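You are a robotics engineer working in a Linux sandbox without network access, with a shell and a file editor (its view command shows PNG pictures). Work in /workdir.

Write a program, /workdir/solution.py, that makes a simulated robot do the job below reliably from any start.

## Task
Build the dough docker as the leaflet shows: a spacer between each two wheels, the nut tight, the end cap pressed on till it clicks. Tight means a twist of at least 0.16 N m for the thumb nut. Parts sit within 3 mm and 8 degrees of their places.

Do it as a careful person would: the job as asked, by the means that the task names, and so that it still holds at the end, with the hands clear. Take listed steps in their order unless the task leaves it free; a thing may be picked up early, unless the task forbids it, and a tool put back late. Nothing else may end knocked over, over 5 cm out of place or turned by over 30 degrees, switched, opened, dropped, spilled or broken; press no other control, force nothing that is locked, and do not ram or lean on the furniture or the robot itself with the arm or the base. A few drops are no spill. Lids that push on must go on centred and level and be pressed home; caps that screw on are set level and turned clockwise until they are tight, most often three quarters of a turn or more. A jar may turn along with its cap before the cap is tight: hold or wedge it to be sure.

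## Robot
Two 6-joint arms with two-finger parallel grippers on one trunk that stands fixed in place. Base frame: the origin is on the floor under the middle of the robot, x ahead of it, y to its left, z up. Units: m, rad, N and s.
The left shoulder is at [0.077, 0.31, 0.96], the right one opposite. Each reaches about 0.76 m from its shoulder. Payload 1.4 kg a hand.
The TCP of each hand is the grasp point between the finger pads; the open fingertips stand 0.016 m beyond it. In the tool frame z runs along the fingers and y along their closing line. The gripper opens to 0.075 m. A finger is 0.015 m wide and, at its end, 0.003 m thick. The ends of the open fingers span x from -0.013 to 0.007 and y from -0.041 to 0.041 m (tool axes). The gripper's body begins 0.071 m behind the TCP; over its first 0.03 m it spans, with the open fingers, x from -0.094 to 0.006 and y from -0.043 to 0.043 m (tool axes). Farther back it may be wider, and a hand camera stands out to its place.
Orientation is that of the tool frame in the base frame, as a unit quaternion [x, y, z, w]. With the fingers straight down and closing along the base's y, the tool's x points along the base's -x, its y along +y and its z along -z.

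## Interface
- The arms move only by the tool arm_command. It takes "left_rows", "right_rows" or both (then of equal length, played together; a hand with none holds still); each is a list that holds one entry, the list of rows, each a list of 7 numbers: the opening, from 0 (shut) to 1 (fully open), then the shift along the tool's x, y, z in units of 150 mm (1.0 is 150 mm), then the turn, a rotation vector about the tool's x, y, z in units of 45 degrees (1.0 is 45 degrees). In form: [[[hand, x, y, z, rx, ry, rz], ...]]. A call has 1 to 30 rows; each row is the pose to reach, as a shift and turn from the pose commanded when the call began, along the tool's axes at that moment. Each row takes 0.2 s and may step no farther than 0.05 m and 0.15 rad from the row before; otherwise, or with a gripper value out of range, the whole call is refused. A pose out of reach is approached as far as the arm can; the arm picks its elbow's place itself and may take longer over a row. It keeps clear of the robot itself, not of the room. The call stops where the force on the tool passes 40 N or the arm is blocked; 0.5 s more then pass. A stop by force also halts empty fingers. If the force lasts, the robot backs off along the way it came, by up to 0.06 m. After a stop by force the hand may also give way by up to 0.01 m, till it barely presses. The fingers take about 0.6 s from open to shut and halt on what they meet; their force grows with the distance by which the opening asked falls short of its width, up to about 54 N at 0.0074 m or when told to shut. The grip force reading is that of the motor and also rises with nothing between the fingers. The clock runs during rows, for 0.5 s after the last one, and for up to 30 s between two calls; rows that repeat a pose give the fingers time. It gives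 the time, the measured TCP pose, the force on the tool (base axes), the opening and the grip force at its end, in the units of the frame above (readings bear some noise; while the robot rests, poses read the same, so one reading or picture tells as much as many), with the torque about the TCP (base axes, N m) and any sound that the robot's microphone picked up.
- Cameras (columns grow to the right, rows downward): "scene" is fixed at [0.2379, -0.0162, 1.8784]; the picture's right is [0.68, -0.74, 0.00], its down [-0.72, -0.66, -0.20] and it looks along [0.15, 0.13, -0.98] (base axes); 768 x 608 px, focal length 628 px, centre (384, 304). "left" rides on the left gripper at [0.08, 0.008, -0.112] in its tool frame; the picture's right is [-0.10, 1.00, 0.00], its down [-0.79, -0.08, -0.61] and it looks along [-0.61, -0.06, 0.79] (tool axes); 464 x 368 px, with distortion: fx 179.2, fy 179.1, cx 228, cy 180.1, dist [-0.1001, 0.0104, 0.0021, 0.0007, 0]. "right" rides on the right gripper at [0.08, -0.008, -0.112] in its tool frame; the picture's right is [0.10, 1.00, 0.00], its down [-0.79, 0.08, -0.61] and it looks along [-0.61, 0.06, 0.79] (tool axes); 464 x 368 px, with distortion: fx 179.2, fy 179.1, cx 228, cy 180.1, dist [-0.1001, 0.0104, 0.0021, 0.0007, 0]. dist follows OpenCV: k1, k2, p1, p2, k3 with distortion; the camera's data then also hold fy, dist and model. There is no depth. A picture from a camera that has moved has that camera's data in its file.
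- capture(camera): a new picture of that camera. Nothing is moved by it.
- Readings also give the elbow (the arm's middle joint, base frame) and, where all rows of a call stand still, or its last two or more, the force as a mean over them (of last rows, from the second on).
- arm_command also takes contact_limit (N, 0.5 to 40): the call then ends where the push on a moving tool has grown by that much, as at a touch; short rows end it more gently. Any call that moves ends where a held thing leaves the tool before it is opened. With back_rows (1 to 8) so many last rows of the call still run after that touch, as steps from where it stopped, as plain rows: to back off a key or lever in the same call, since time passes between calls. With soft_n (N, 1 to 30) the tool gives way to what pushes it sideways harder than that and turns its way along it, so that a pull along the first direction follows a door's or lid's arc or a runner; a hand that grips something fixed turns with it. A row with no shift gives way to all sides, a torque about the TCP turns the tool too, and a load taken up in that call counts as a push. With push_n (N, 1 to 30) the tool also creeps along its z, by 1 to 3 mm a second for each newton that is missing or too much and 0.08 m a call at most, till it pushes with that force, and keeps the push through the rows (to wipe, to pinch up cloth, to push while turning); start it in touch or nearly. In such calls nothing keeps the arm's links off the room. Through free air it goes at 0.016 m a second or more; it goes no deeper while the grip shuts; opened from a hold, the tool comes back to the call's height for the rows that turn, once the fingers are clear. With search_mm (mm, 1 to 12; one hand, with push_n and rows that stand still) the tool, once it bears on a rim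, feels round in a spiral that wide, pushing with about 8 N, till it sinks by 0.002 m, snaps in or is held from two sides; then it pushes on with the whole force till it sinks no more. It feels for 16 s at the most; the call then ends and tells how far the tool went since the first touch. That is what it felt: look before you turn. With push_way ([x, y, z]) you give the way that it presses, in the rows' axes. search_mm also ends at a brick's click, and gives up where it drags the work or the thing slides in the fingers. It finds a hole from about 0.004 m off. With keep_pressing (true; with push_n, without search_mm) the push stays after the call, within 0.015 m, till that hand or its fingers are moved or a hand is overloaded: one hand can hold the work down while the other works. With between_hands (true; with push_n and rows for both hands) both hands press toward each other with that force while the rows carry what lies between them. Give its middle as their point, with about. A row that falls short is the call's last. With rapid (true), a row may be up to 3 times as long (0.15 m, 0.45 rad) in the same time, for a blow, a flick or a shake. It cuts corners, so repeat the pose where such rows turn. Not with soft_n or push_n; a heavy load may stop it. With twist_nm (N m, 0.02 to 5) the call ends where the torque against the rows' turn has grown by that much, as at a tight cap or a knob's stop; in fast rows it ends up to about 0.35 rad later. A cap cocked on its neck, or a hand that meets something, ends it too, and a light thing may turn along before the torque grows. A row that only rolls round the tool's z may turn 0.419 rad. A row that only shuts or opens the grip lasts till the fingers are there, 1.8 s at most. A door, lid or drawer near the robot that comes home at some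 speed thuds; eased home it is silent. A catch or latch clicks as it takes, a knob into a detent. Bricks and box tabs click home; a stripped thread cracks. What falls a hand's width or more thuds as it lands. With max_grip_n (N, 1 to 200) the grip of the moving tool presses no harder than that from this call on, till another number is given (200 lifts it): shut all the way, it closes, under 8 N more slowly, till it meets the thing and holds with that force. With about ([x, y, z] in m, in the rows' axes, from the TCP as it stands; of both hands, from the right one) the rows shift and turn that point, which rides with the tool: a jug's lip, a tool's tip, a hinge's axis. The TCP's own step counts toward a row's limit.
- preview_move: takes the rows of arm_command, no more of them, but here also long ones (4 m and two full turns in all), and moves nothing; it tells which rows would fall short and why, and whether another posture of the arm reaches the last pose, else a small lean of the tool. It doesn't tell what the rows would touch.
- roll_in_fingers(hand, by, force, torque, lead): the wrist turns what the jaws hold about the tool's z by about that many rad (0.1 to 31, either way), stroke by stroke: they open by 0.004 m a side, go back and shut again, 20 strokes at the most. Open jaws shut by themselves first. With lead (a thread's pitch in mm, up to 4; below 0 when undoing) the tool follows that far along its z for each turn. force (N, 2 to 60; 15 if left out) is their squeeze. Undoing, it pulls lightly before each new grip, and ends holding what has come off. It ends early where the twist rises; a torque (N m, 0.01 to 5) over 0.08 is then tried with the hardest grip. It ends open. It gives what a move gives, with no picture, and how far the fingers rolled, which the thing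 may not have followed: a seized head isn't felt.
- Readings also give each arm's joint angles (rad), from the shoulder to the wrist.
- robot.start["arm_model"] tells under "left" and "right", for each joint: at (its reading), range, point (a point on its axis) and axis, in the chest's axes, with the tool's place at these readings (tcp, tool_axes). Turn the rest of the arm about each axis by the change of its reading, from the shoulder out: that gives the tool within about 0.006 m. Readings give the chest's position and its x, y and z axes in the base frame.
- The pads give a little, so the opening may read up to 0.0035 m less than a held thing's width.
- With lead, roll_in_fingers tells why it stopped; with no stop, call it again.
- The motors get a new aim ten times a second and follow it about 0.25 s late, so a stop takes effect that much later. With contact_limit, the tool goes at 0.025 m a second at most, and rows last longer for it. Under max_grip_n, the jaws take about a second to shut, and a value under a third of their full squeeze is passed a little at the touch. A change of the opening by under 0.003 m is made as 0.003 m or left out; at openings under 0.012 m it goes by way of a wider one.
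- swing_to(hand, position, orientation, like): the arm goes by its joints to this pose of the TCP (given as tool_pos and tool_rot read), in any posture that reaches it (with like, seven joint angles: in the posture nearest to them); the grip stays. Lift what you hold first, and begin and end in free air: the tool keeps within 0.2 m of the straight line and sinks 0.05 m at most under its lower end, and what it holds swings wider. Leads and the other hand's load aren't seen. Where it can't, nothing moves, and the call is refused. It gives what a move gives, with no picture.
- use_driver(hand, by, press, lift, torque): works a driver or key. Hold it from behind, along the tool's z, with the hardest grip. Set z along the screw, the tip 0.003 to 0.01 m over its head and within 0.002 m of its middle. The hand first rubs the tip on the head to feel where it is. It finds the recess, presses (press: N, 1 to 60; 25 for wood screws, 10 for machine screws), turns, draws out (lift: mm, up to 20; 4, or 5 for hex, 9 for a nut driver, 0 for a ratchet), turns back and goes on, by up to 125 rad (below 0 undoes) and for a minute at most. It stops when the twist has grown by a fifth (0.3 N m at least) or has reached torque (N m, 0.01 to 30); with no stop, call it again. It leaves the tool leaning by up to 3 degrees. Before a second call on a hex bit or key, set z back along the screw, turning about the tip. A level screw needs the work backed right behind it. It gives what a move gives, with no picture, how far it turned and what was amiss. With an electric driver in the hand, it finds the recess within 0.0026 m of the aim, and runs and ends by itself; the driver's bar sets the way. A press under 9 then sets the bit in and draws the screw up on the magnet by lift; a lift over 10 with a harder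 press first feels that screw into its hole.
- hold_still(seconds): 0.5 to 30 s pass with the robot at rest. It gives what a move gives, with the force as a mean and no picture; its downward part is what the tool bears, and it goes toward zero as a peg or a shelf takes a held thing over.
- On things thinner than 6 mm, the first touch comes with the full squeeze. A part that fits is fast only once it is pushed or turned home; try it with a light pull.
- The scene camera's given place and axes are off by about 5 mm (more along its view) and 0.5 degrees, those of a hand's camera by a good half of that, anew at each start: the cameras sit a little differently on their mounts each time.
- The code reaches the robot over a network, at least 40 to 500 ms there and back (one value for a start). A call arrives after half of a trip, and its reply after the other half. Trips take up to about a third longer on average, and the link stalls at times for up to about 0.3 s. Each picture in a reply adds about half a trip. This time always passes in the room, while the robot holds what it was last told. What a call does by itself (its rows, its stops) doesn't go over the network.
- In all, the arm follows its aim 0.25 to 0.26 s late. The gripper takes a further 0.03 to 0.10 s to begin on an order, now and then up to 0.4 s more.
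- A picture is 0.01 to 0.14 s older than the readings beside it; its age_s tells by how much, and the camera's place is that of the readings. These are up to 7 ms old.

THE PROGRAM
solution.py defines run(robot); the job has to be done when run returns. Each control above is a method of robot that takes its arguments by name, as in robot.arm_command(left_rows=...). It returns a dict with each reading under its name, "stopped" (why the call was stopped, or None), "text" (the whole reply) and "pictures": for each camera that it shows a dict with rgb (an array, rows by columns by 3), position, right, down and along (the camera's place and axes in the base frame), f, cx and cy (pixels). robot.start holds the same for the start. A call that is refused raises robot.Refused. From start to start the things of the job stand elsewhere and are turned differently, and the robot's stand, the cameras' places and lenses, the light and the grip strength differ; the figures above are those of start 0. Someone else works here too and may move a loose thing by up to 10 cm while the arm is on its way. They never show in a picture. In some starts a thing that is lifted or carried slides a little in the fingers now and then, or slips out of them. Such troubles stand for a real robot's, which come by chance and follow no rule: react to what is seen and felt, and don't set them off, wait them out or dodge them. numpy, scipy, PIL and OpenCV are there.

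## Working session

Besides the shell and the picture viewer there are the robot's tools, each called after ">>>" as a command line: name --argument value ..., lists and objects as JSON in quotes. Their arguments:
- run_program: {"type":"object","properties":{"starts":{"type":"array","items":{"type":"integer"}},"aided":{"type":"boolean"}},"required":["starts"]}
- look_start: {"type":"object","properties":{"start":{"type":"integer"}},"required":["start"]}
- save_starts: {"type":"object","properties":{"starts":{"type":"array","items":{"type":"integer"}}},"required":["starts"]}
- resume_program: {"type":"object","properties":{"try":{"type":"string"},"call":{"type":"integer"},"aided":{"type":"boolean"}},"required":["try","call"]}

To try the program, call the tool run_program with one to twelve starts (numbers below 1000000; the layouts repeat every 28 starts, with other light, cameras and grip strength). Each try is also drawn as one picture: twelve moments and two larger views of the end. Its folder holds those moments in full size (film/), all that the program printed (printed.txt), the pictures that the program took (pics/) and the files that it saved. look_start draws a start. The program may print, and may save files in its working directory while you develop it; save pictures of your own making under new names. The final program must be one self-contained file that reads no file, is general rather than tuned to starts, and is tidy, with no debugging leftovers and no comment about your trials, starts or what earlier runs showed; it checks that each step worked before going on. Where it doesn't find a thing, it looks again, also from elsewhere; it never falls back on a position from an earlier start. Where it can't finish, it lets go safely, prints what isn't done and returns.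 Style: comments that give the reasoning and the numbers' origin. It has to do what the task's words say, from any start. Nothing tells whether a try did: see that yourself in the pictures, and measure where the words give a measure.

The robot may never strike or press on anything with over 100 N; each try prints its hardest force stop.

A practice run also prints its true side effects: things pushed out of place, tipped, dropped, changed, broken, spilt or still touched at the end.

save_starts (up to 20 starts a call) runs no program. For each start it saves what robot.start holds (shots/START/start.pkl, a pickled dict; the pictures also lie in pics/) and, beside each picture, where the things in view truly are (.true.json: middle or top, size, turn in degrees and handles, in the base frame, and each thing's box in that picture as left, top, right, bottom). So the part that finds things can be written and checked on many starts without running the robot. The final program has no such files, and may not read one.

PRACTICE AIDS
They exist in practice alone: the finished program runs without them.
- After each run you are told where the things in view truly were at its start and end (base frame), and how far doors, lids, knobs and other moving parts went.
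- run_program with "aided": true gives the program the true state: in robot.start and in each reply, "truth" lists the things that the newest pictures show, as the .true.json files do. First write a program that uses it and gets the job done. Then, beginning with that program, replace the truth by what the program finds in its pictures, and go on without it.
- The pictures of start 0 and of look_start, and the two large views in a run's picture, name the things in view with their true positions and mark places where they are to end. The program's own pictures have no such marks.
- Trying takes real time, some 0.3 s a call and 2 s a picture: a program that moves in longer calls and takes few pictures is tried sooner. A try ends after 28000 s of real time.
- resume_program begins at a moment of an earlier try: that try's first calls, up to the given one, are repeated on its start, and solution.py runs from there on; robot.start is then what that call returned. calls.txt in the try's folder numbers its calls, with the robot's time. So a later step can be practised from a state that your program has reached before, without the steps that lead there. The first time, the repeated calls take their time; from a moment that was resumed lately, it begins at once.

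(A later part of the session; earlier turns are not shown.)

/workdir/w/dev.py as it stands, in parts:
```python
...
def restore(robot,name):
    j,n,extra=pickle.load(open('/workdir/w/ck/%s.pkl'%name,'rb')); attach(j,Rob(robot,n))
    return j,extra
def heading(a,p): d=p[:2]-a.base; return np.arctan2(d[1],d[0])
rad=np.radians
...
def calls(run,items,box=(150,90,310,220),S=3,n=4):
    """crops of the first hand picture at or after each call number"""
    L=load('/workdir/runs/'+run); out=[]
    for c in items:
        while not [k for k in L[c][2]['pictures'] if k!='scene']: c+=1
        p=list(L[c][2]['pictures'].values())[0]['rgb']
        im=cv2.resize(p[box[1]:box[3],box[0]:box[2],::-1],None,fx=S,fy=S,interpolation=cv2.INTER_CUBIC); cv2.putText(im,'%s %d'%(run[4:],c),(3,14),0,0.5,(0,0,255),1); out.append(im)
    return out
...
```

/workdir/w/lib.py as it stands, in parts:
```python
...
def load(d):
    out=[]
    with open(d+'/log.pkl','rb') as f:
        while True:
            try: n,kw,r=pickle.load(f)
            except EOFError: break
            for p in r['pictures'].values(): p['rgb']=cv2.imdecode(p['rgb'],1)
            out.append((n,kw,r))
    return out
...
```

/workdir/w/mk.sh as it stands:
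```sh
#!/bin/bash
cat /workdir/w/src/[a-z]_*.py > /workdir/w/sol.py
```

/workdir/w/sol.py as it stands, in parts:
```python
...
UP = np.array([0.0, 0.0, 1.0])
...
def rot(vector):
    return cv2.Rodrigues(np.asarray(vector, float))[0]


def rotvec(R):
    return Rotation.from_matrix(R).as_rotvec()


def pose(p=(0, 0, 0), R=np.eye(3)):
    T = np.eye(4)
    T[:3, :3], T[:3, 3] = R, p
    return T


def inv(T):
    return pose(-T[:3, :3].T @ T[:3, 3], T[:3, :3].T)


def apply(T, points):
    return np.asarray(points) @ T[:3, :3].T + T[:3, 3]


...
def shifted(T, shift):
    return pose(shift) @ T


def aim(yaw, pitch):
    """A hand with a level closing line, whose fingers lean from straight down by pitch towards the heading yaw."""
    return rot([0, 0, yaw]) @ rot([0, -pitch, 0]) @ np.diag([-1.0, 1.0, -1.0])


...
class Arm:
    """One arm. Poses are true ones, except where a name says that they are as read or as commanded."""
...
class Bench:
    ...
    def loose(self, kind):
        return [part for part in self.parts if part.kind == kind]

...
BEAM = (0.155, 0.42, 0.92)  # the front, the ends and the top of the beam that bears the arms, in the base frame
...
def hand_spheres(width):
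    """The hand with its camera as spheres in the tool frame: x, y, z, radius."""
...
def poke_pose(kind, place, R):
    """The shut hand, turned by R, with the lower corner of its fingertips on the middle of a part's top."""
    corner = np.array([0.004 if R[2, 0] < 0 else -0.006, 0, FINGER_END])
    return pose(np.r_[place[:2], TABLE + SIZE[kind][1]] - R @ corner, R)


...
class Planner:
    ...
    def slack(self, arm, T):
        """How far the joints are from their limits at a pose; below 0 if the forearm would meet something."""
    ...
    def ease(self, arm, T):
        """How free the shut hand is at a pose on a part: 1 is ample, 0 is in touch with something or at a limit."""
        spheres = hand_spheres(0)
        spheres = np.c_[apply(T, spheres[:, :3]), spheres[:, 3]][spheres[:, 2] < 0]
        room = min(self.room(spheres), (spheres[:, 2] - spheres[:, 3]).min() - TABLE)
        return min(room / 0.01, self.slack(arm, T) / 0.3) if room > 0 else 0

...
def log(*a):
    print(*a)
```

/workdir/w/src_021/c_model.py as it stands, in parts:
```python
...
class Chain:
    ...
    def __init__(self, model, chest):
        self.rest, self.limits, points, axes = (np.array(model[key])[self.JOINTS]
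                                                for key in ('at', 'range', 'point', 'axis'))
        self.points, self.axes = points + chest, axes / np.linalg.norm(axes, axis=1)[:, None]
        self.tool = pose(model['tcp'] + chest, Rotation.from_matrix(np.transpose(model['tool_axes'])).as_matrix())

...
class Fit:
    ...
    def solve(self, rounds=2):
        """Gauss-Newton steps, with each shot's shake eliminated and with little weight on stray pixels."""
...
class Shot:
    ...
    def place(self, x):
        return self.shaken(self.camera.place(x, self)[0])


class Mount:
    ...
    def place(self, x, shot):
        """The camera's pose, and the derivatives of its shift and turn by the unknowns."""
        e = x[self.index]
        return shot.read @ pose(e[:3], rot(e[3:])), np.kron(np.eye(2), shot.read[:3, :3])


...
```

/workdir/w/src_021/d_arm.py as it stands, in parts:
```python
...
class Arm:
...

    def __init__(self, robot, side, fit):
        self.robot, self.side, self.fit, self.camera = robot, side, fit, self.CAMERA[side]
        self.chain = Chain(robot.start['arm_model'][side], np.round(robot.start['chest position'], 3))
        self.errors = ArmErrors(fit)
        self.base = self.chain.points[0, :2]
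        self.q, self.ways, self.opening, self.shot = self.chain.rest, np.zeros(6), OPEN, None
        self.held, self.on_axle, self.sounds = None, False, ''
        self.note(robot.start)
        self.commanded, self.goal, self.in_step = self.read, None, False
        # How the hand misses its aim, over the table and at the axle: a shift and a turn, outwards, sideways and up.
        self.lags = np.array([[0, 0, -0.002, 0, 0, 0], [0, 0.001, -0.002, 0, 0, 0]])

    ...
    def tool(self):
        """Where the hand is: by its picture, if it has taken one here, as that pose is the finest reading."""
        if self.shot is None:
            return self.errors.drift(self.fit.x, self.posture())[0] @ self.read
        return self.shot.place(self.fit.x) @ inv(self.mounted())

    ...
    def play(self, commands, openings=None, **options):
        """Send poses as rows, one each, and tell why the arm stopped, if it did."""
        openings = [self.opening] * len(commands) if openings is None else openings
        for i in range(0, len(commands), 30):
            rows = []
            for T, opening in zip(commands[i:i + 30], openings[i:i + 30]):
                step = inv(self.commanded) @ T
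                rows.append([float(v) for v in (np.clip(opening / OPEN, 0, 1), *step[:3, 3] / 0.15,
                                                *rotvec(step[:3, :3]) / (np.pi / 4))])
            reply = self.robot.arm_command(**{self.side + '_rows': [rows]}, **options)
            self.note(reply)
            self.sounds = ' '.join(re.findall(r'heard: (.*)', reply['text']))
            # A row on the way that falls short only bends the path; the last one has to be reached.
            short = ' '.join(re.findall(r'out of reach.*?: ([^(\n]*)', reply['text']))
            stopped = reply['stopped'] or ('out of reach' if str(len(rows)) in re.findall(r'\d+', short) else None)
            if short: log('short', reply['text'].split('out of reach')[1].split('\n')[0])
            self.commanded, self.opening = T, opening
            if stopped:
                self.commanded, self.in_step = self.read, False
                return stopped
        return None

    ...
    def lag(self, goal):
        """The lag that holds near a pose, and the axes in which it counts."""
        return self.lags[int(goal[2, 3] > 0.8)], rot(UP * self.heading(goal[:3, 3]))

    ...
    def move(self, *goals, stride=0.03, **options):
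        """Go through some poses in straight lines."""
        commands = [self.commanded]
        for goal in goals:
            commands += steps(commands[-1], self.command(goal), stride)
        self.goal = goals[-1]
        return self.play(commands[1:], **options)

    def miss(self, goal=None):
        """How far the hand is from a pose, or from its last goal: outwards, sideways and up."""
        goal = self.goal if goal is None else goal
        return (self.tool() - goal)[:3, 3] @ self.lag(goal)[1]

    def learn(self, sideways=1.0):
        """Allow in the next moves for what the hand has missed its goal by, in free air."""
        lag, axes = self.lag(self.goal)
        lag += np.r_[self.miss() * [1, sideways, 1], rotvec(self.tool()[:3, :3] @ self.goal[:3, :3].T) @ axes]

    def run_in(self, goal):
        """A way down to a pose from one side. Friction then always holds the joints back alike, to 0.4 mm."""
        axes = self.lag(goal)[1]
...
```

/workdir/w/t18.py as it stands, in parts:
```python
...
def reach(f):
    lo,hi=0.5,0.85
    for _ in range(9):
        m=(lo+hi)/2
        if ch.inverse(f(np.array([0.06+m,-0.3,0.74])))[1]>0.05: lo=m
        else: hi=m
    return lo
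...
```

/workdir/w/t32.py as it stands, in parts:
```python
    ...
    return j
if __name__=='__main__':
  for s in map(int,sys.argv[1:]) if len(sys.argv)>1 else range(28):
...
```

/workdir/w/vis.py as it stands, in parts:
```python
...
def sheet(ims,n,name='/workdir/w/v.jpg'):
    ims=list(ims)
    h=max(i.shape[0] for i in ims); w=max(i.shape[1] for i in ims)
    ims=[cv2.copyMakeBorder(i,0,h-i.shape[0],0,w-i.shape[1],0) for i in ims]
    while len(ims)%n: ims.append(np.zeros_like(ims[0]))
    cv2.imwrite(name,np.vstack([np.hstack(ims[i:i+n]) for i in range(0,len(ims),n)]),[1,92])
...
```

>>> run_program --starts '[3,6,1]'

```text
start 3: the program ran to its end; ended at 75 s after 39 calls; force stops 0; side effects: none; picture: runs/022_start3/film.png
truly, at the start (base frame, m): brass bush middle [0.599, 0.263, 0.744], turned -83.0 degrees; pin wheel middle [0.479, 0.525, 0.744], turned -11.0 degrees; blue spacer middle [0.552, 0.314, 0.744], turned -39.0 degrees; pin wheel middle [0.345, 0.567, 0.744], turned 19.0 degrees; blue spacer middle [0.524, 0.355, 0.744], turned -72.0 degrees; pin wheel middle [0.425, 0.448, 0.744], turned 25.0 degrees; blue spacer middle [0.576, 0.227, 0.744], turned 48.0 degrees; pin wheel middle [0.232, 0.502, 0.744], turned 51.0 degrees; blue spacer middle [0.493, 0.235, 0.744], turned 39.0 degrees; pin wheel middle [0.378, 0.319, 0.744], turned 65.0 degrees; blue spacer middle [0.445, 0.164, 0.744], turned 75.0 degrees; pin wheel middle [0.168, 0.439, 0.744], turned 73.0 degrees; blue spacer middle [0.345, 0.237, 0.744], turned 116.0 degrees; pin wheel middle [0.298, 0.416, 0.744], turned 133.0 degrees; brass bush middle [0.522, 0.142, 0.744], turned 16.0 degrees; thumb nut middle [0.588, 0.41, 0.746], turned 31.0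 degrees
truly, at the end (base frame, m): brass bush middle [0.599, 0.263, 0.744], turned -83.0 degrees; pin wheel middle [0.479, 0.525, 0.744], turned -11.0 degrees; blue spacer middle [0.552, 0.314, 0.744], turned -39.0 degrees; pin wheel middle [0.345, 0.567, 0.744], turned 19.0 degrees; blue spacer middle [0.524, 0.355, 0.744], turned -72.0 degrees; pin wheel middle [0.425, 0.448, 0.744], turned 25.0 degrees; blue spacer middle [0.576, 0.227, 0.744], turned 48.0 degrees; pin wheel middle [0.232, 0.502, 0.744], turned 51.0 degrees; blue spacer middle [0.493, 0.235, 0.744], turned 39.0 degrees; pin wheel middle [0.378, 0.319, 0.744], turned 65.0 degrees; blue spacer middle [0.445, 0.164, 0.744], turned 75.0 degrees; pin wheel middle [0.168, 0.439, 0.744], turned 73.0 degrees; blue spacer middle [0.345, 0.237, 0.744], turned 116.0 degrees; pin wheel middle [0.298, 0.416, 0.744], turned 133.0 degrees; brass bush middle [0.522, 0.142, 0.744], turned 16.0 degrees; thumb nut middle [0.588, 0.41, 0.746], turned 31.0 degrees
4 -0.01  0.01 -0.08 -0.06] bt [ 6.15  3.15 -1.42] br [-0.41 -0.72 -0.01] mt [-1.75  2.51  4.61] mr [0.06 0.07 0.03]
right off [0. 0. 0. 0. 0. 0.] sag [0. 0. 0. 0. 0. 0.] dir [0. 0. 0. 0. 0. 0.] bt [0. 0. 0.] br [0. 0. 0.] mt [0. 0. 0.] mr [0. 0. 0.]
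parts {'bush': 2, 'wheel': 7, 'spacer': 6, 'nut': 1, 'cap': 1} unknowns 129
jig [424.42 368.04] 44.91257444304207 [array([-20.87, -28.29, 752.28]), array([-20.35,  28.21, 751.59]), array([153.13, -28.5 , 751.  ]), None]
todo [('wheel', array([0.15, 0.44, 0.74]))]
drag wheel [153.49 442.9  744.4 ] left 14.999999999999996 [ 0. 70.  0.] call 17
short , approached as far as the arm can: row 16 (row 16: the arm would meet the robot's body; short by 0.029 m and 0.0 rad)
over [23.08 -1.96 41.54]
short , approached as far as the arm can: row 7 (row 7: the arm would meet the robot's body; short by 0.009 m and 0.0 rad)
! direct match 0.82
over [ 1.79  1.77 21.33]
short , approached as far as the arm can: row 10 (row 10: the arm would meet the robot's body; short by 0.005 m and 0.0 rad)
drag down [ 3.17 -0.82 13.09] [-0.1  1.   1.4]
drag end [ 1.4  -7.62 12.89] [-1.3 -2.3 -0.2]
moved [0.08 0.51 0.  ] 1
drag wheel [153.57 443.41 744.4 ] left 14.999999999999996 [ 0. 70.  0.] call 25
short , approached as far as the arm can: row 4 (row 4: joint 4 at its end (1 is at the shoulder); short by 0.022 m and 0.0 rad)
over [117.23  29.57 234.79]
short , approached as far as the arm can: row 12 (row 12: the arm would meet the robot's body; short by 0.008 m and 0.0 rad)
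! direct match 0.88
over [ 1.42  8.27 27.34]
short , approached as far as the arm can: row 1 (row 1: the arm would meet the robot's body; short by 0.005 m and 0.017 rad)
! direct match 0.88
over [ 1.39  8.27 27.37]
short , approached as far as the arm can: row 1 (row 1: the arm would meet the robot's body; short by 0.004 m and 0.017 rad)
short , approached as far as the arm can: row 1 (row 1: the arm would meet the robot's body; short by 0.003 m and 0.0 rad)
drag down [ 1.82  7.51 44.13] [-0.4  0.8  0.8]
drag end [ 12.31 -22.87  37.9 ] [-1.9 -3.7  0.8]
short , approached as far as the arm can: row 27 (row 27: joint 4 at its end (1 is at the shoulder); short by 0.01 m and 0.0 rad)
short , approached as far as the arm can: row 1 (row 1: joint 4 at its end (1 is at the shoulder); short by 0.007 m and 0.0 rad)
moved [-0.62 -1.18  0.  ] 1
no drag
short , approached as far as the arm can: row 1 (row 1: joint 4 at its end (1 is at the shoulder); short by 0.035 m and 0.0 rad)

start 6: the program ran to its end; ended at 107 s after 57 calls; force stops 0; side effects: none; picture: runs/022_start6/film.png
truly, at the start (base frame, m): brass bush middle [0.725, 0.009, 0.744], turned 22.0 degrees; pin wheel middle [0.608, 0.28, 0.744], turned -84.0 degrees; blue spacer middle [0.509, 0.035, 0.744], turned -36.0 degrees; pin wheel middle [0.507, 0.304, 0.744], turned -76.0 degrees; blue spacer middle [0.418, 0.116, 0.744], turned 74.0 degrees; pin wheel middle [0.554, 0.176, 0.744], turned -23.0 degrees; blue spacer middle [0.424, -0.073, 0.744], turned 8.0 degrees; pin wheel middle [0.424, 0.307, 0.744], turned -8.0 degrees; blue spacer middle [0.519, -0.066, 0.744], turned 41.0 degrees; pin wheel middle [0.435, 0.208, 0.744], turned 10.0 degrees; blue spacer middle [0.348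, 0.072, 0.744], turned 44.0 degrees; pin wheel middle [0.336, 0.349, 0.744], turned 22.0 degrees; blue spacer middle [0.296, -0.008, 0.744], turned 55.0 degrees; pin wheel middle [0.32, 0.218, 0.744], turned 41.0 degrees; brass bush middle [0.399, 0.045, 0.744], turned 179.0 degrees; thumb nut middle [0.627, -0.029, 0.746], turned 10.0 degrees
truly, at the end (base frame, m): brass bush middle [0.725, 0.009, 0.744], turned 22.0 degrees; pin wheel middle [0.608, 0.28, 0.744], turned -84.0 degrees; blue spacer middle [0.509, 0.035, 0.744], turned -36.0 degrees; pin wheel middle [0.507, 0.304, 0.744], turned -76.0 degrees; blue spacer middle [0.418, 0.116, 0.744], turned 74.0 degrees; pin wheel middle [0.554, 0.176, 0.744], turned -23.0 degrees; blue spacer middle [0.424, -0.073, 0.744], turned 8.0 degrees; pin wheel middle [0.424, 0.307, 0.744], turned -8.0 degrees; blue spacer middle [0.519, -0.066, 0.744], turned 41.0 degrees; pin wheel middle [0.435, 0.208, 0.744], turned 10.0 degrees; blue spacer middle [0.348, 0.072, 0.744], turned 44.0 degrees; pin wheel middle [0.336, 0.349, 0.744], turned 22.0 degrees; blue spacer middle [0.296, -0.008, 0.744], turned 55.0 degrees; pin wheel middle [0.32, 0.218, 0.744], turned 41.0 degrees; brass bush middle [0.399, 0.045, 0.744], turned 179.0 degrees; thumb nut middle [0.627, -0.029, 0.746], turned 10.0 degrees
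751.33]), array([-20.4 ,  28.25, 751.53]), None, array([152.63,  28.44, 751.  ])]
todo [('bush', array([0.72, 0.01, 0.74]))]
drag bush [722.45   5.45 743.98] right 54.0 [-40.   0.   0.] call 30
over [-2.45 -1.29  2.96]
! direct match 0.00
over [-13.25   0.18 -37.39]
over [ 9.67 -3.05 36.1 ]
short , approached as far as the arm can: row 1 (row 1: the arm is stretched; short by 0.005 m and 0.017 rad)
short , approached as far as the arm can: row 7 (row 7: the arm is stretched; short by 0.004 m and 0.0 rad)
drag down [ 6.06  0.09 37.08] [-1.4 -0.3 -1. ]
drag end [32.97 -9.99 38.97] [-4.  -1.8 -0.7]
moved [7.02 0.47 0.02] 1
drag bush [729.47   5.92 744.  ] right 62.0 [-34.64 -20.     0.  ] call 41
travel stopped stopped in row 13 (right hand): the arm was blocked; the commanded pose is now the measured one t: 85.3
left_tool_pos: [0.3161, 0.4722, 1.0029]
left_tool_rot: [-0.298, 0.945, 0.047, 0.123]
left_force: [-0.8, 0.2, -0.1]
left_wrist_torque: [0.0, 0.01, -0.01]
left_grip_width: 0.0751
left_finger_force: 0.1
left_joint angles: [-0.583, 0.066, 0.0, 1.653, 1.159, 1.593, 0.024]
left_elbow: [0.091, 0.321, 1.2229]
right_tool_pos: [0.707, -0.0018, 1.0366]
right_tool_rot: [0.243, 0.788, 0.39, 0.409]
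right_force: [-4.4, -1.7, -2.1]
right_wrist_torque: [0.02, -0.01, -0.05]
right_grip_width: 0.0
right_finger_force: 39.3
right_joint angles: [0.358, 1.316, 0.0, 0.012, 0.613, 1.473, 1.023]
right_elbow: [0.3179, -0.204, 1.027]
right joints allow a turn about the tool's z of: [0.0, -0.175]
chest position: [0.0003, -0.0, 0.9599]
chest axes: [[1.0, 0.0, 0.0], [0.0, 1.0, 0.0], [0.0, 0.0, 1.0]]
stops so far: 1
stopped in row 13 (right hand): the arm was blocked; the commanded pose is now the measured one
moved [0. 0. 0.] 1
drag bush [729.47   5.92 744.  ] right 66.0 [-34.64 -20.     0.  ] call 42
over [16.15  0.14 17.82]
over [19.51 -0.93 16.71]
over [20.53 -1.43 16.05]
short , approached as far as the arm can: row 1 (row 1: joint 3 at its end (1 is at the shoulder); short by 0.003 m and 0.0 rad)
short , approached as far as the arm can: row 2 (row 2: joint 3 at its end (1 is at the shoulder); short by 0.004 m and 0.0 rad)
drag down [19.25 -2.42 22.16] [-0.1  0.5 -0.7]
short , approached as far as the arm can: row 1 (row 1: joint 3 at its end (1 is at the shoulder); short by 0.004 m and 0.0 rad)
drag end [58.97  1.88 21.66] [-0.9 -0.2 -0.8]
moved [-4.55 -0.44 -0.  ] 1
short , approached as far as the arm can: row 1 (row 1: the arm is stretched; short by 0.027 m and 0.017 rad)

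start 1: the program ran to its end; ended at 165 s after 70 calls; force stops 0; side effects: none; picture: runs/022_start1/film.png
truly, at the start (base frame, m): brass bush middle [0.294, -0.098, 0.744], turned -59.0 degrees; pin wheel middle [0.543, 0.031, 0.744], turned -73.0 degrees; blue spacer middle [0.44, -0.269, 0.744], turned -42.0 degrees; pin wheel middle [0.5, 0.141, 0.744], turned -54.0 degrees; blue spacer middle [0.342, -0.111, 0.744], turned -53.0 degrees; pin wheel middle [0.442, 0.001, 0.744], turned -1.0 degrees; blue spacer middle [0.401, -0.159, 0.744], turned -37.0 degrees; pin wheel middle [0.389, 0.159, 0.744], turned 6.0 degrees; blue spacer middle [0.293, -0.142, 0.744], turned -16.0 degrees; pin wheel middle [0.365, 0.019, 0.744], turned 20.0 degrees; blue spacer middle [0.364, -0.22, 0.744], turned -2.0 degrees; pin wheel middle [0.294, 0.16, 0.744], turned 13.0 degrees; blue spacer middle [0.268, -0.218, 0.744], turned 35.0 degrees; pin wheel middle [0.267, -0.019, 0.744], turned 58.0 degrees; brass bush middle [0.325, -0.323, 0.744], turned 149.0 degrees; thumb nut middle [0.469, -0.184, 0.746], turned -34.0 degrees
truly, at the end (base frame, m): brass bush middle [0.294, -0.098, 0.744], turned -59.0 degrees; pin wheel middle [0.543, 0.031, 0.744], turned -73.0 degrees; blue spacer middle [0.44, -0.269, 0.744], turned -42.0 degrees; pin wheel middle [0.5, 0.141, 0.744], turned -54.0 degrees; blue spacer middle [0.342, -0.111, 0.744], turned -53.0 degrees; pin wheel middle [0.442, 0.001, 0.744], turned -1.0 degrees; blue spacer middle [0.401, -0.159, 0.744], turned -37.0 degrees; pin wheel middle [0.389, 0.159, 0.744], turned 6.0 degrees; blue spacer middle [0.327, -0.142, 0.744], turned -15.0 degrees; pin wheel middle [0.365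, 0.019, 0.744], turned 20.0 degrees; blue spacer middle [0.364, -0.22, 0.744], turned -2.0 degrees; pin wheel middle [0.32, 0.18, 0.744], turned 12.0 degrees; blue spacer middle [0.268, -0.218, 0.744], turned 35.0 degrees; pin wheel middle [0.267, -0.019, 0.744], turned 58.0 degrees; brass bush middle [0.325, -0.323, 0.744], turned 149.0 degrees; thumb nut middle [0.509, -0.181, 0.746], turned -34.0 degrees
   rod -1.05 of 3.02
   rod -0.62 of 3.08
   rod 0.74 of 0.64
   rod -0.84 of 0.77
   rod 1.10 of 0.44
   rod -0.10 of 0.69
   rod -0.11 of 0.46
   rod -0.48 of 0.71
   rod -0.50 of 0.46
   rod -1.23 of 0.71
   rod 0.03 of 0.43
   rod -1.16 of 0.64
CK s0 call 30
left off [-0.11 -0.08 -0.67 -2.92 -0.05  3.31] sag [ 0.    0.05 -0.02  0.22  0.39 -0.  ] dir [-0.13 -0.03 -0.05 -0.02 -0.12 -0.02] bt [-10.18   0.33  -5.49] br [ 0.36 -0.98  0.03] mt [-1.04  1.25  1.87] mr [-0.2   0.06  0.05]
right off [ 0.23 -1.16 -0.26 -0.81  1.44 -2.53] sag [ 0.    0.09  0.12  0.25  0.59 -0.  ] dir [-0.06 -0.01 -0.    0.01 -0.03  0.02] bt [ 2.55  1.99 -3.12] br [ 0.01 -0.65  0.06] mt [1.93 0.1  1.36] mr [-0.19  0.11 -0.09]
parts {'bush': 2, 'wheel': 7, 'spacer': 6, 'nut': 1, 'cap': 1} unknowns 132
jig [ 426.39 -103.24] 0.0010909866671713437 [array([-20.43, -28.1 , 751.8 ]), array([-20.46,  28.12, 751.97]), None, array([152.94,  28.45, 751.  ])]
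todo []
drag nut [ 475.21 -186.43  745.94] right 29.999999999999993 [40.  0.  0.] call 30
   rod -0.32 of 0.43
over [-0.12  0.01  3.06]
drag down [ 5.2   0.14 -2.02] [-0.4 -1.   4.5]
drag end [ 6.43  2.46 -0.95] [-5.2 -1.1  2.1]
   rod 0.56 of 0.43
moved [40.01  2.19  0.06] 1
drag cap [ 586.3  -178.72  747.38] right 54.0 [40.  0.  0.] call 36
over [0.25 1.48 2.07]
drag down [ 7.28 -0.15  1.35] [-2.7  0.   3.9]
drag end [-0.   -0.14 -9.63] [-3.6  1.1  1.3]
moved [13.88 -0.69  0.02] 0
drag cap [ 600.18 -179.4   747.4 ] right 54.0 [-40.   0.   0.] call 42
over [0.63 1.46 0.21]
drag down [ 9.36 -1.    2.28] [-2.5 -0.1  3.2]
drag end [  3.2   -1.68 -11.16] [ 4.1  0.  -3.2]
moved [17.75  3.38  0.  ] 1
drag cap [ 617.93 -176.02  747.4 ] right 62.0 [-40.   0.   0.] call 48
over [-2.06 -0.27 -2.06]
drag down [ 6.85 -1.12  1.34] [-2.  -0.4  3. ]
drag end [  3.1   -0.65 -11.03] [ 2.8  0.9 -0.6]
moved [ 1.21 -5.78 -0.  ] 0
drag wheel [298.88 157.55 744.4 ] right 29.999999999999993 [34.64 20.    0.  ] call 54
over [ 3.93 -0.63  3.32]
over [ 0.12 -1.48  0.28]
drag down [ 3.08  0.34 -2.88] [1.3 0.9 3.4]
drag end [ 3.64  6.69 -2.59] [-3.2 -3.4  2.7]
moved [27.72 20.76 -0.  ] 0
drag spacer [ 299.14 -144.01  744.02] left 29.999999999999993 [40.  0.  0.] call 62
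   rod 0.15 of 0.72
over [-0.53  0.61  6.12]
drag down [ 4.17  0.47 -4.32] [-0.6  1.1  1.8]
drag end [ 6.43 -5.28 -4.31] [-2.7  1.9  1.7]
   rod 0.09 of 0.45
moved [34.4  -0.15 -0.02] 1
```

```bash
cd /workdir/w; cat > t34.py <<'EOF'
from dev import *
run,side,a,b=sys.argv[1],sys.argv[2],int(sys.argv[3]),int(sys.argv[4])
L=load('/workdir/runs/'+run)
for i in range(a,min(b,len(L))):
    n,kw,r=L[i]
    if side+'_tool_pos' not in r: print(i,n); continue
    rows=kw.get(side+'_rows')
    print(i,n[:5],'' if not rows else (len(rows[0]),np.round(np.array(rows[0][-1])*[75,150,150,150,45,45,45],1).tolist()),np.array(r[side+'_tool_pos'])*1000,np.array(r[side+'_joint angles'])[[0,1,3,4,5,6]],np.array(r[side+'_force']),(r['stopped'] or '')[:30])
EOF
python t34.py 022_start6 right 30 44; python - <<'EOF'
from dev import *
sheet(calls('022_start6',[32,34,36,40],box=(0,0,464,368),S=1)+calls('022_start3',[19,21],box=(0,0,464,368),S=1),3)
EOF
```

```text
30 capture
31 arm_c (20, [0.0, -43.2, -249.2, 212.0, -3.6, -34.4, 72.1]) [713.7   3.1 798.3] [0.36 1.48 0.47 0.18 1.49 1.02] [-12.   -3.3   2.9] 
32 capture
33 arm_c (4, [0.0, 2.1, 0.8, 4.7, 0.1, 0.1, 0.5]) [703.7   2.3 758.8] [0.37 1.63 0.27 0.32 1.49 1.03] [-2.6 -1.  -1.3] 
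34 capture
35 arm_c (11, [0.0, -18.8, 33.8, -10.5, -3.8, -2.2, -0.6]) [724.2  10.5 826.4] [0.37 1.57 0.24 0.28 1.49 1.03] [-0.3 -1.  -0.2] 
36 capture
37 arm_c (7, [0.0, 19.5, -29.7, 17.7, 3.9, 2.5, 0.3]) [724.2  10.5 826.6] [0.37 1.57 0.24 0.28 1.49 1.03] [ 0.  -0.5  0.4] 
38 arm_c (10, [0.0, 10.5, -19.2, 15.8, 0.0, 0.0, 0.0]) [724.4  11.1 809. ] [0.37 1.62 0.2  0.26 1.49 1.03] [-1.4 -0.3 -1. ] 
39 arm_c (10, [0.0, 25.5, -9.5, -28.7, -0.0, 0.0, 0.1]) [712.9  14.2 811.3] [0.38 1.69 0.01 0.41 1.49 1.03] [-4.  -1.8 -0.7] 
40 arm_c (6, [0.0, -17.6, 32.5, -25.9, -0.0, -0.0, -0.0]) [712.8  14.3 811.1] [0.38 1.69 0.01 0.41 1.49 1.03] [-4.3 -1.2 -0.2] 
41 capture
42 arm_c (13, [0.0, -21.1, -7.1, 39.8, -6.9, -4.1, -0.1]) [ 707.    -1.8 1036.6] [0.36 1.32 0.01 0.61 1.47 1.02] [-4.4 -1.7 -2.1] stopped in row 13 (right hand)
43 arm_c (1, [0.0, -0.2, 0.5, 0.8, 0.2, 0.2, 0.0]) [ 707.    -1.7 1036.2] [0.36 1.32 0.01 0.61 1.47 1.02] [-2.9 -0.6 -1.8] 
```

View /workdir/w/v.jpg

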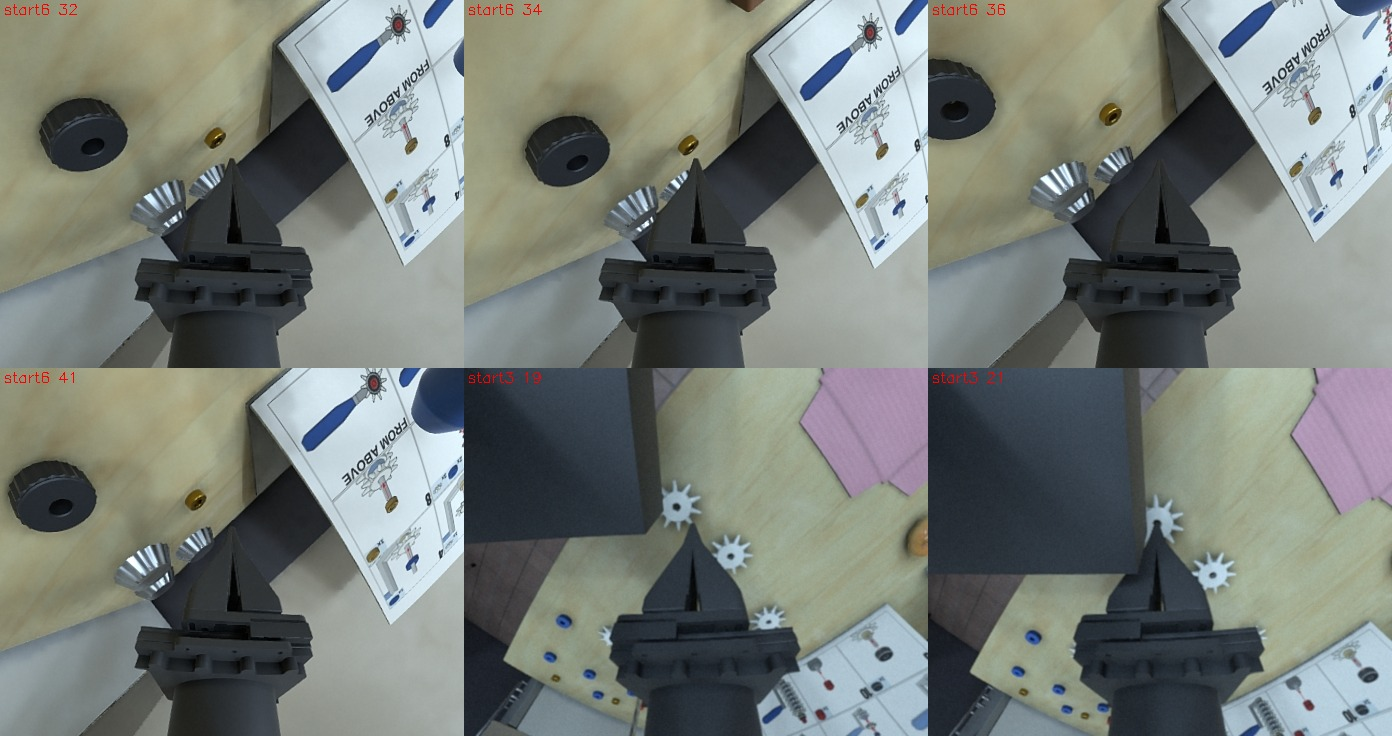

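```bash
cd /workdir/w; cat > t36.py <<'EOF'
from dev import *
for run in ('022_start6','021_start22','021_start4','021_start3'):
    L=load('/workdir/runs/'+run); last={}; D=[]
    for i,(n,kw,r) in enumerate(L):
        for s in('left','right'):
            if s+'_tool_pos' in r: last[s]=r
        if n=='capture' and kw['camera']!='scene':
            s=kw['camera']; p=r['pictures'][s]; q=last[s]
            T=pose(q[s+'_tool_pos'],Rotation.from_quat(q[s+'_tool_rot']).as_matrix())@Arm.CAMERA[s]
            D.append((np.linalg.norm(T[:3,3]-p['position'])*1000,q[s+'_joint angles'][3],i))
    D=np.array(D); print(run,np.percentile(D[:,0],[50,90,97]),'worst',D[np.argsort(-D[:,0])[:6]].round(2).tolist(),'minJ3',np.sort(D[:,1])[:8])
L=load('/workdir/runs/022_start3')
for i in (18,20,22):
    n,kw,r=L[i]; print(i,len(kw['left_rows'][0]),r['stopped'],[l for l in r['text'].split('\n') if not l.startswith(('left_','right','chest'))])
print(L[19][2].keys(), L[19][2]['text'])
EOF
python t36.py
```

```text
022_start6 [0.82 2.03 3.68] worst [[4.13, 0.27, 34.0], [3.34, 0.48, 32.0], [1.88, 0.81, 26.0], [1.1, 1.15, 24.0], [1.09, 0.0, 50.0], [1.0, 0.04, 56.0]] minJ3 [0.   0.01 0.01 0.01 0.04 0.24 0.27 0.47]
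021_start22 [0.81 1.17 1.75] worst [[4.71, 0.42, 361.0], [2.07, 1.54, 402.0], [2.05, 1.12, 397.0], [1.96, 1.17, 298.0], [1.93, 1.14, 303.0], [1.76, 2.01, 34.0]] minJ3 [0.42 0.66 0.68 0.88 0.89 1.   1.   1.03]
021_start4 [1.16 1.69 2.07] worst [[2.51, 0.85, 191.0], [2.4, 0.8, 22.0], [2.12, 1.22, 294.0], [2.11, 1.58, 489.0], [2.06, 2.3, 88.0], [2.02, 1.22, 298.0]] minJ3 [0.78 0.79 0.8  0.81 0.81 0.81 0.81 0.82]
021_start3 [0.83 1.19 1.47] worst [[1.64, 2.16, 188.0], [1.55, 1.92, 19.0], [1.46, 1.93, 153.0], [1.41, 2.06, 170.0], [1.33, 2.06, 95.0], [1.28, 2.74, 113.0]] minJ3 [1.68 1.75 1.76 1.81 1.9  1.91 1.91 1.92]
18 18 None ['t: 30.7', "left hand out of reach, approached as far as the arm can: row 16 (row 16: the arm would meet the robot's body; short by 0.029 m and 0.0 rad)", "left joints allow a turn about the tool's z of: [1.396, -2.967]"]
20 10 None ['t: 33.4', "left hand out of reach, approached as far as the arm can: row 7 (row 7: the arm would meet the robot's body; short by 0.009 m and 0.0 rad)", "left joints allow a turn about the tool's z of: [0.0, -2.094]"]
22 17 None ['t: 36.6', "left hand out of reach, approached as far as the arm can: row 10 (row 10: the arm would meet the robot's body; short by 0.005 m and 0.0 rad)", "left joints allow a turn about the tool's z of: [0.0, -1.745]"]
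dict_keys(['stopped', 'text', 'taken', 'pictures']) taken
```

```bash
cd /workdir/w; grep -l '^short' ../runs/0*/printed.txt; cat > t36.py <<'EOF'
from dev import *
L=load('/workdir/runs/022_start6')
for i in range(29,42):
    n,kw,r=L[i]
    if n=='capture':
        p=list(r['pictures'].values())[0]; print(i,'cap',{k:np.round(p[k],4) for k in p if k in('position','along','age_s','t')})
    else:
        print(i,r['t'],r['right_tool_pos'],r['right_joint angles'],r['right_force'],r['right_wrist_torque'],[l for l in r['text'].split('\n') if not l.startswith(('left_','right_','chest','t:'))])
print(np.array(L[33][1]['right_rows'][0])*[75,150,150,150,45,45,45])
print(np.array(L[31][1]['right_rows'][0])[-5:]*[75,150,150,150,45,45,45])
EOF
python t36.py
```

```text
../runs/022_start3/printed.txt
../runs/022_start6/printed.txt
29 57.5 [0.4449, 0.0813, 0.969] [0.77, 0.937, 0.0, 0.525, 1.199, 1.536, 0.007] [-4.8, -5.9, -3.6] [0.0, -0.04, 0.03] ["right joints allow a turn about the tool's z of: [2.094, -2.094]"]
30 cap {'position': array([ 0.36, -0.01,  1.03]), 'along': array([ 0.59,  0.69, -0.42]), 'age_s': np.float64(0.035)}
31 64.8 [0.7137, 0.0031, 0.7983] [0.363, 1.484, 0.0, 0.475, 0.185, 1.489, 1.018] [-12.0, -3.3, 2.9] [0.0, -0.14, -0.07] ["right joints allow a turn about the tool's z of: [0.873, -0.175]"]
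32 cap {'position': array([0.58, 0.01, 0.82]), 'along': array([ 0.99, -0.07, -0.15]), 'age_s': np.float64(0.025)}
33 67.0 [0.7037, 0.0023, 0.7588] [0.367, 1.634, 0.0, 0.269, 0.321, 1.491, 1.031] [-2.6, -1.0, -1.3] [-0.05, 0.09, 0.02] ["right joints allow a turn about the tool's z of: [0.873, 0.0]", 'the right upper arm leant on something, up to 13 N']
34 cap {'position': array([0.57, 0.01, 0.79]), 'along': array([ 0.97, -0.08, -0.22]), 'age_s': np.float64(0.031)}
35 70.6 [0.7242, 0.0105, 0.8264] [0.368, 1.566, 0.0, 0.243, 0.276, 1.492, 1.031] [-0.3, -1.0, -0.2] [-0.03, 0.02, -0.01] ["right joints allow a turn about the tool's z of: [0.873, 0.0]"]
36 cap {'position': array([0.59, 0.02, 0.84]), 'along': array([ 0.99, -0.08, -0.09]), 'age_s': np.float64(0.036)}
37 72.2 [0.7242, 0.0105, 0.8266] [0.368, 1.566, 0.0, 0.243, 0.276, 1.492, 1.031] [0.0, -0.5, 0.4] [-0.01, 0.04, -0.02] ['right hand out of reach, approached as far as the arm can: row 1 (row 1: the arm is stretched; short by 0.005 m and 0.017 rad)', "right joints allow a turn about the tool's z of: [0.873, 0.0]"]
38 74.5 [0.7244, 0.0111, 0.809] [0.368, 1.62, 0.0, 0.202, 0.258, 1.494, 1.031] [-1.4, -0.3, -1.0] [-0.03, 0.07, -0.01] ['right hand out of reach, approached as far as the arm can: row 7 (row 7: the arm is stretched; short by 0.004 m and 0.0 rad)', "right joints allow a turn about the tool's z of: [0.175, 0.0]"]
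39 77.4 [0.7129, 0.0142, 0.8113] [0.379, 1.693, 0.0, 0.012, 0.415, 1.491, 1.026] [-4.0, -1.8, -0.7] [0.02, -0.01, -0.03] ["right joints allow a turn about the tool's z of: [0.873, -3.142]"]
40 79.4 [0.7128, 0.0143, 0.8111] [0.379, 1.693, 0.0, 0.012, 0.415, 1.491, 1.026] [-4.3, -1.2, -0.2] [-0.01, -0.02, -0.04] ["right joints allow a turn about the tool's z of: [0.873, -3.142]"]
41 cap {'position': array([0.58, 0.02, 0.83]), 'along': array([ 0.99, -0.06, -0.12]), 'age_s': np.float64(0.02)}
[[ 0.   -1.    4.09 -0.47  0.03  0.03  0.25]
 [ 0.   -2.01  8.18 -0.94  0.07  0.06  0.5 ]
 [ 0.    0.04  4.46  1.88  0.07  0.06  0.5 ]
 [ 0.    2.1   0.75  4.69  0.07  0.06  0.5 ]]
[[   0.    -70.34 -243.17  134.29   -3.57  -34.44   72.05]
 [   0.    -60.65 -245.92  165.61   -3.57  -34.45   72.06]
 [   0.    -50.97 -248.67  196.93   -3.58  -34.45   72.06]
 [   0.    -46.35 -248.98  206.02   -3.58  -34.45   72.06]
 [   0.    -43.2  -249.15  212.04   -3.58  -34.45   72.06]]
```

```bash
cd /workdir/w; cat > t37.py <<'EOF'
from dev import *
import glob,re,collections
def replies(d):
    with open(d+'/log.pkl','rb') as f:
        while True:
            try: yield pickle.load(f)
            except EOFError: break
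if __name__=='__main__':
  for d in sorted(glob.glob('/workdir/runs/0*')) if len(sys.argv)<2 else ['/workdir/runs/'+a for a in sys.argv[1:]]:
    if not os.path.exists(d+'/log.pkl'): continue
    mx=0; out=[]
    for i,(n,kw,r) in enumerate(replies(d)):
        for s in('left','right'):
            if s+'_joint angles' in r: mx=max(mx,r[s+'_joint angles'][1])
        for l in r.get('text','').split('\n'):
            if l and not l.startswith(('left_','right_','chest','t:','stops so','taken','stopped in')) and 'allow a turn' not in l and n!='start' and 'out of reach' not in l: out.append((i,l[:90]))
    print(d[14:],'maxJ2',mx,out[:8])
EOF
python t37.py
```

```text
004_start1 maxJ2 0.745 []
005_start0 maxJ2 0.443 []
005_start5 maxJ2 0.445 []
006_start1 maxJ2 0.354 []
007_start0 maxJ2 0.817 []
008_start0 maxJ2 0.901 []
009_start0 maxJ2 0.918 [(4, 'the right tool went since the first touch: [-0.0007, -0.0073, -0.0453]'), (10, 'the right tool went since the first touch: [-0.0051, -0.0041, -0.0398]'), (16, 'the right tool went since the first touch: [-0.0001, 0.0007, -0.0597]')]
010_start0 maxJ2 0.876 []
011_start0 maxJ2 0.885 []
012_start0 maxJ2 0.904 []
013_start0 maxJ2 1.321 [(42, 'heard: thud')]
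013_start1 maxJ2 1.016 [(44, 'heard: thud')]
014_start0 maxJ2 1.391 []
015_start0 maxJ2 1.384 []
016_start0 maxJ2 1.037 []
017_start0 maxJ2 1.044 []
018_start0 maxJ2 0.813 []
019_start0 maxJ2 1.124 []
020_start0 maxJ2 0.764 [(26, 'heard: snap')]
021_start22 maxJ2 1.47 [(618, 'heard: snap')]
021_start3 maxJ2 0.773 []
021_start4 maxJ2 1.218 [(64, 'heard: thud'), (176, 'heard: thud'), (507, 'heard: snap')]
021_start9 maxJ2 1.45 []
022_start1 maxJ2 1.002 []
022_start3 maxJ2 0.478 []
022_start6 maxJ2 1.782 [(33, 'the right upper arm leant on something, up to 13 N')]
```

```bash
cd /workdir/w; python - <<'EOF'
def sub(p,a,b):
    s=open(p).read(); assert s.count(a)==1,(p,a,s.count(a)); open(p,'w').write(s.replace(a,b))
sub('src/c_model.py',"""        self.points, self.axes = points + chest,""","""        self.limits[2, 0] = 0.45  # an elbow that is nearer to straight swings far for a small move of the hand
        self.points, self.axes = points + chest,""")
sub('src/d_arm.py',"""            # A row on the way that falls short only bends the path; the last one has to be reached.
            short = ' '.join(re.findall(r'out of reach.*?: ([^(\\n]*)', reply['text']))
            stopped = reply['stopped'] or ('out of reach' if str(len(rows)) in re.findall(r'\\d+', short) else None)
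            if short: log('short', reply['text'].split('out of reach')[1].split('\\n')[0])
""","""            stopped = reply['stopped'] or ('out of reach' if 'out of reach' in reply['text'] else None)
            if stopped == 'out of reach': log('short', reply['text'].split('out of reach')[1].split('\\n')[0])
            if 'leant' in reply['text']: log('! leant', reply['text'].split('\\n')[-1])
""")
sub('src/d_arm.py',"""        return self.play(commands[1:], **options)
""","""        self.stopped = self.play(commands[1:], **options)
        return self.stopped
""")
sub('src/d_arm.py',"""        lag, axes = self.lag(self.goal)
        lag += np.r_[self.miss() * [1, sideways, 1], rotvec(self.tool()[:3, :3] @ self.goal[:3, :3].T) @ axes]
""","""        lag, axes = self.lag(self.goal)
        if not self.stopped:
            lag += np.r_[self.miss() * [1, sideways, 1], rotvec(self.tool()[:3, :3] @ self.goal[:3, :3].T) @ axes]
            lag.clip(-self.MOST_LAG, self.MOST_LAG, out=lag)
""")
sub('src/d_arm.py',"""
    def __init__(self, robot, side, fit):""","""    MOST_LAG = np.array([0.015] * 3 + [0.05] * 3)  # a hand that misses by more has been hindered

    def __init__(self, robot, side, fit):""")
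sub('src/d_arm.py',"self.commanded, self.goal, self.in_step = self.read, None, False","self.commanded, self.goal, self.in_step, self.stopped = self.read, None, False, None")
EOF
./mk.sh; cat > ../solution.py <<'EOF'
import sys; sys.path.insert(0,'/workdir/w')
from dev import *
def run(robot):
    j,_=restore(robot,'022_start3_s0'); b=j.bench; P=j.planner; a=j.arms[0]; a.stopped=None
    part=min(b.loose('wheel'),key=lambda p:p.place[0]); print(part.place)
    def rows(Ts): 
        out=[]
        for T in Ts:
            st=inv(a.commanded)@a.solve(T)[0]; out.append([0.0,*map(float,st[:3,3]/0.15),*map(float,rotvec(st[:3,:3])/(np.pi/4))])
        return [out]
    first=True
    for swing,pitch,roll in [(s,p,r) for s in (-90,-72,-54,54,72) for p in (-25,-15,0) for r in (0,)]+[(s,p,r) for s in (-30,0,30) for p in (-30,-20,-10) for r in (-100,-60,60,100)]:
        R=aim(a.heading(part.place)+rad(swing),rad(pitch))@rot(UP*rad(roll)); T=shifted(poke_pose('wheel',part.place,R),-UP*0.008)
        sp=hand_spheres(0); pts=apply(a.solve(T)[0],sp[:,:3]); o=np.c_[pts[:,0],abs(pts[:,1]),pts[:,2]]-BEAM
        d=(np.linalg.norm(np.maximum(o,0),axis=1)+np.minimum(o.max(1),0)-sp[:,3])
        sl=P.slack(a,T)
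        if sl<0.03 or d.min()<-0.005: continue
        out=rot(UP*a.heading(part.place))[:,0]
        r=robot.preview_move(left_rows=rows([shifted(T,out*0.1+UP*0.06),shifted(T,out*0.04+UP*0.02),T]))
        if first: print(r['text']); first=False
        print(swing,pitch,roll,'beam %.0f'%(d.min()*1000),sp[d.argmin(),:3],'slack %.2f'%sl,'ease %.2f'%P.ease(a,shifted(T,UP*0.008)),re.findall(r'row \d: [^)]*',r['text']))
EOF
```

```text
(no output)
```

>>> resume_program --try "022_start3" --call 17

```text
start 3: the program ran to its end; ended at 33 s after 26 calls; force stops 0; side effects: none; picture: runs/023_start3/film.png
truly, at the start (base frame, m): brass bush middle [0.599, 0.263, 0.744], turned -83.0 degrees; pin wheel middle [0.479, 0.525, 0.744], turned -11.0 degrees; blue spacer middle [0.552, 0.314, 0.744], turned -39.0 degrees; pin wheel middle [0.345, 0.567, 0.744], turned 19.0 degrees; blue spacer middle [0.524, 0.355, 0.744], turned -72.0 degrees; pin wheel middle [0.425, 0.448, 0.744], turned 25.0 degrees; blue spacer middle [0.576, 0.227, 0.744], turned 48.0 degrees; pin wheel middle [0.232, 0.502, 0.744], turned 51.0 degrees; blue spacer middle [0.493, 0.235, 0.744], turned 39.0 degrees; pin wheel middle [0.378, 0.319, 0.744], turned 65.0 degrees; blue spacer middle [0.445, 0.164, 0.744], turned 75.0 degrees; pin wheel middle [0.168, 0.439, 0.744], turned 73.0 degrees; blue spacer middle [0.345, 0.237, 0.744], turned 116.0 degrees; pin wheel middle [0.298, 0.416, 0.744], turned 133.0 degrees; brass bush middle [0.522, 0.142, 0.744], turned 16.0 degrees; thumb nut middle [0.588, 0.41, 0.746], turned 31.0 degrees
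truly, at the end (base frame, m): brass bush middle [0.599, 0.263, 0.744], turned -83.0 degrees; pin wheel middle [0.479, 0.525, 0.744], turned -11.0 degrees; blue spacer middle [0.552, 0.314, 0.744], turned -39.0 degrees; pin wheel middle [0.345, 0.567, 0.744], turned 19.0 degrees; blue spacer middle [0.524, 0.355, 0.744], turned -72.0 degrees; pin wheel middle [0.425, 0.448, 0.744], turned 25.0 degrees; blue spacer middle [0.576, 0.227, 0.744], turned 48.0 degrees; pin wheel middle [0.232, 0.502, 0.744], turned 51.0 degrees; blue spacer middle [0.493, 0.235, 0.744], turned 39.0 degrees; pin wheel middle [0.378, 0.319, 0.744], turned 65.0 degrees; blue spacer middle [0.445, 0.164, 0.744], turned 75.0 degrees; pin wheel middle [0.168, 0.439, 0.744], turned 73.0 degrees; blue spacer middle [0.345, 0.237, 0.744], turned 116.0 degrees; pin wheel middle [0.298, 0.416, 0.744], turned 133.0 degrees; brass bush middle [0.522, 0.142, 0.744], turned 16.0 degrees; thumb nut middle [0.588, 0.41, 0.746], turned 31.0 degrees
t does with the tool turned by [-0.436, 0.279, 0.087] rad about the base axes"]
-30 -10 -60 beam -1 [ 0.09  0.   -0.12] slack 0.56 ease 0.00 []
0 -30 -60 beam 36 [0.   0.   0.01] slack 0.79 ease 0.91 []
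0 -30 60 beam 30 [-0.01 -0.04 -0.08] slack 0.79 ease 0.91 ["row 3: the arm would meet the robot's body; short by 0.009 m and 0.0 rad; no clear posture reaches the last pose from here; it does with the tool turned by [-0.262, 0.017, 0.052] rad about the base axes"]
0 -30 100 beam 22 [-0.03 -0.04 -0.08] slack 0.50 ease 1.21 ["row 3: the arm would meet the robot's body; short by 0.012 m and 0.0 rad; no clear posture reaches the last pose from here; it does with the tool turned by [-0.192, 0.175, -0.017] rad about the base axes"]
0 -20 -60 beam 32 [-0.01  0.04 -0.08] slack 0.71 ease 1.22 []
0 -20 60 beam 14 [-0.01 -0.04 -0.08] slack 0.71 ease 0.50 ["row 3: the arm would meet the robot's body; short by 0.019 m and 0.0 rad; no clear posture reaches the last pose from here; it does with the tool turned by [-0.524, 0.017, 0.07] rad about the base axes"]
0 -20 100 beam 7 [-0.01 -0.04 -0.08] slack 0.53 ease 0.00 ["row 3: the arm would meet the robot's body; short by 0.027 m and 0.0 rad; no clear posture reaches the last pose from here; it does with the tool turned by [-0.384, 0.349, -0.017] rad about the base axes"]
0 -10 -60 beam 18 [-0.01  0.04 -0.08] slack 0.54 ease 0.46 []
0 -10 60 beam -1 [-0.01 -0.04 -0.08] slack 0.53 ease 0.00 ["row 3: the arm would meet the robot's body; short by 0.029 m and 0.0 rad; no clear posture reaches the last pose from here; it does with the tool turned by [0.017, 0.524, -0.035] rad about the base axes"]
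30 -30 60 beam 37 [ 0.   -0.    0.01] slack 0.82 ease 0.91 []
30 -30 100 beam 29 [-0.01 -0.04 -0.08] slack 0.79 ease 1.21 ["row 3: the arm would meet the robot's body; short by 0.004 m and 0.0 rad; no clear posture reaches the last pose from here; it does with the tool turned by [-0.262, 0.052, -0.017] rad about the base axes"]
30 -20 60 beam 18 [ 0.09  0.   -0.12] slack 0.72 ease 1.20 []
30 -20 100 beam 12 [-0.01 -0.04 -0.08] slack 0.65 ease 0.06 ["row 3: the arm would meet the robot's body; short by 0.02 m and 0.0 rad; no clear posture reaches the last pose from here; it does with the tool turned by [-0.506, 0.105, -0.035] rad about the base axes"]
30 -10 100 beam -4 [-0.01 -0.04 -0.08] slack 0.50 ease 0.00 ["row 3: the arm would meet the robot's body; short by 0.036 m and 0.0 rad; no clear posture reaches the last pose from here"]
```

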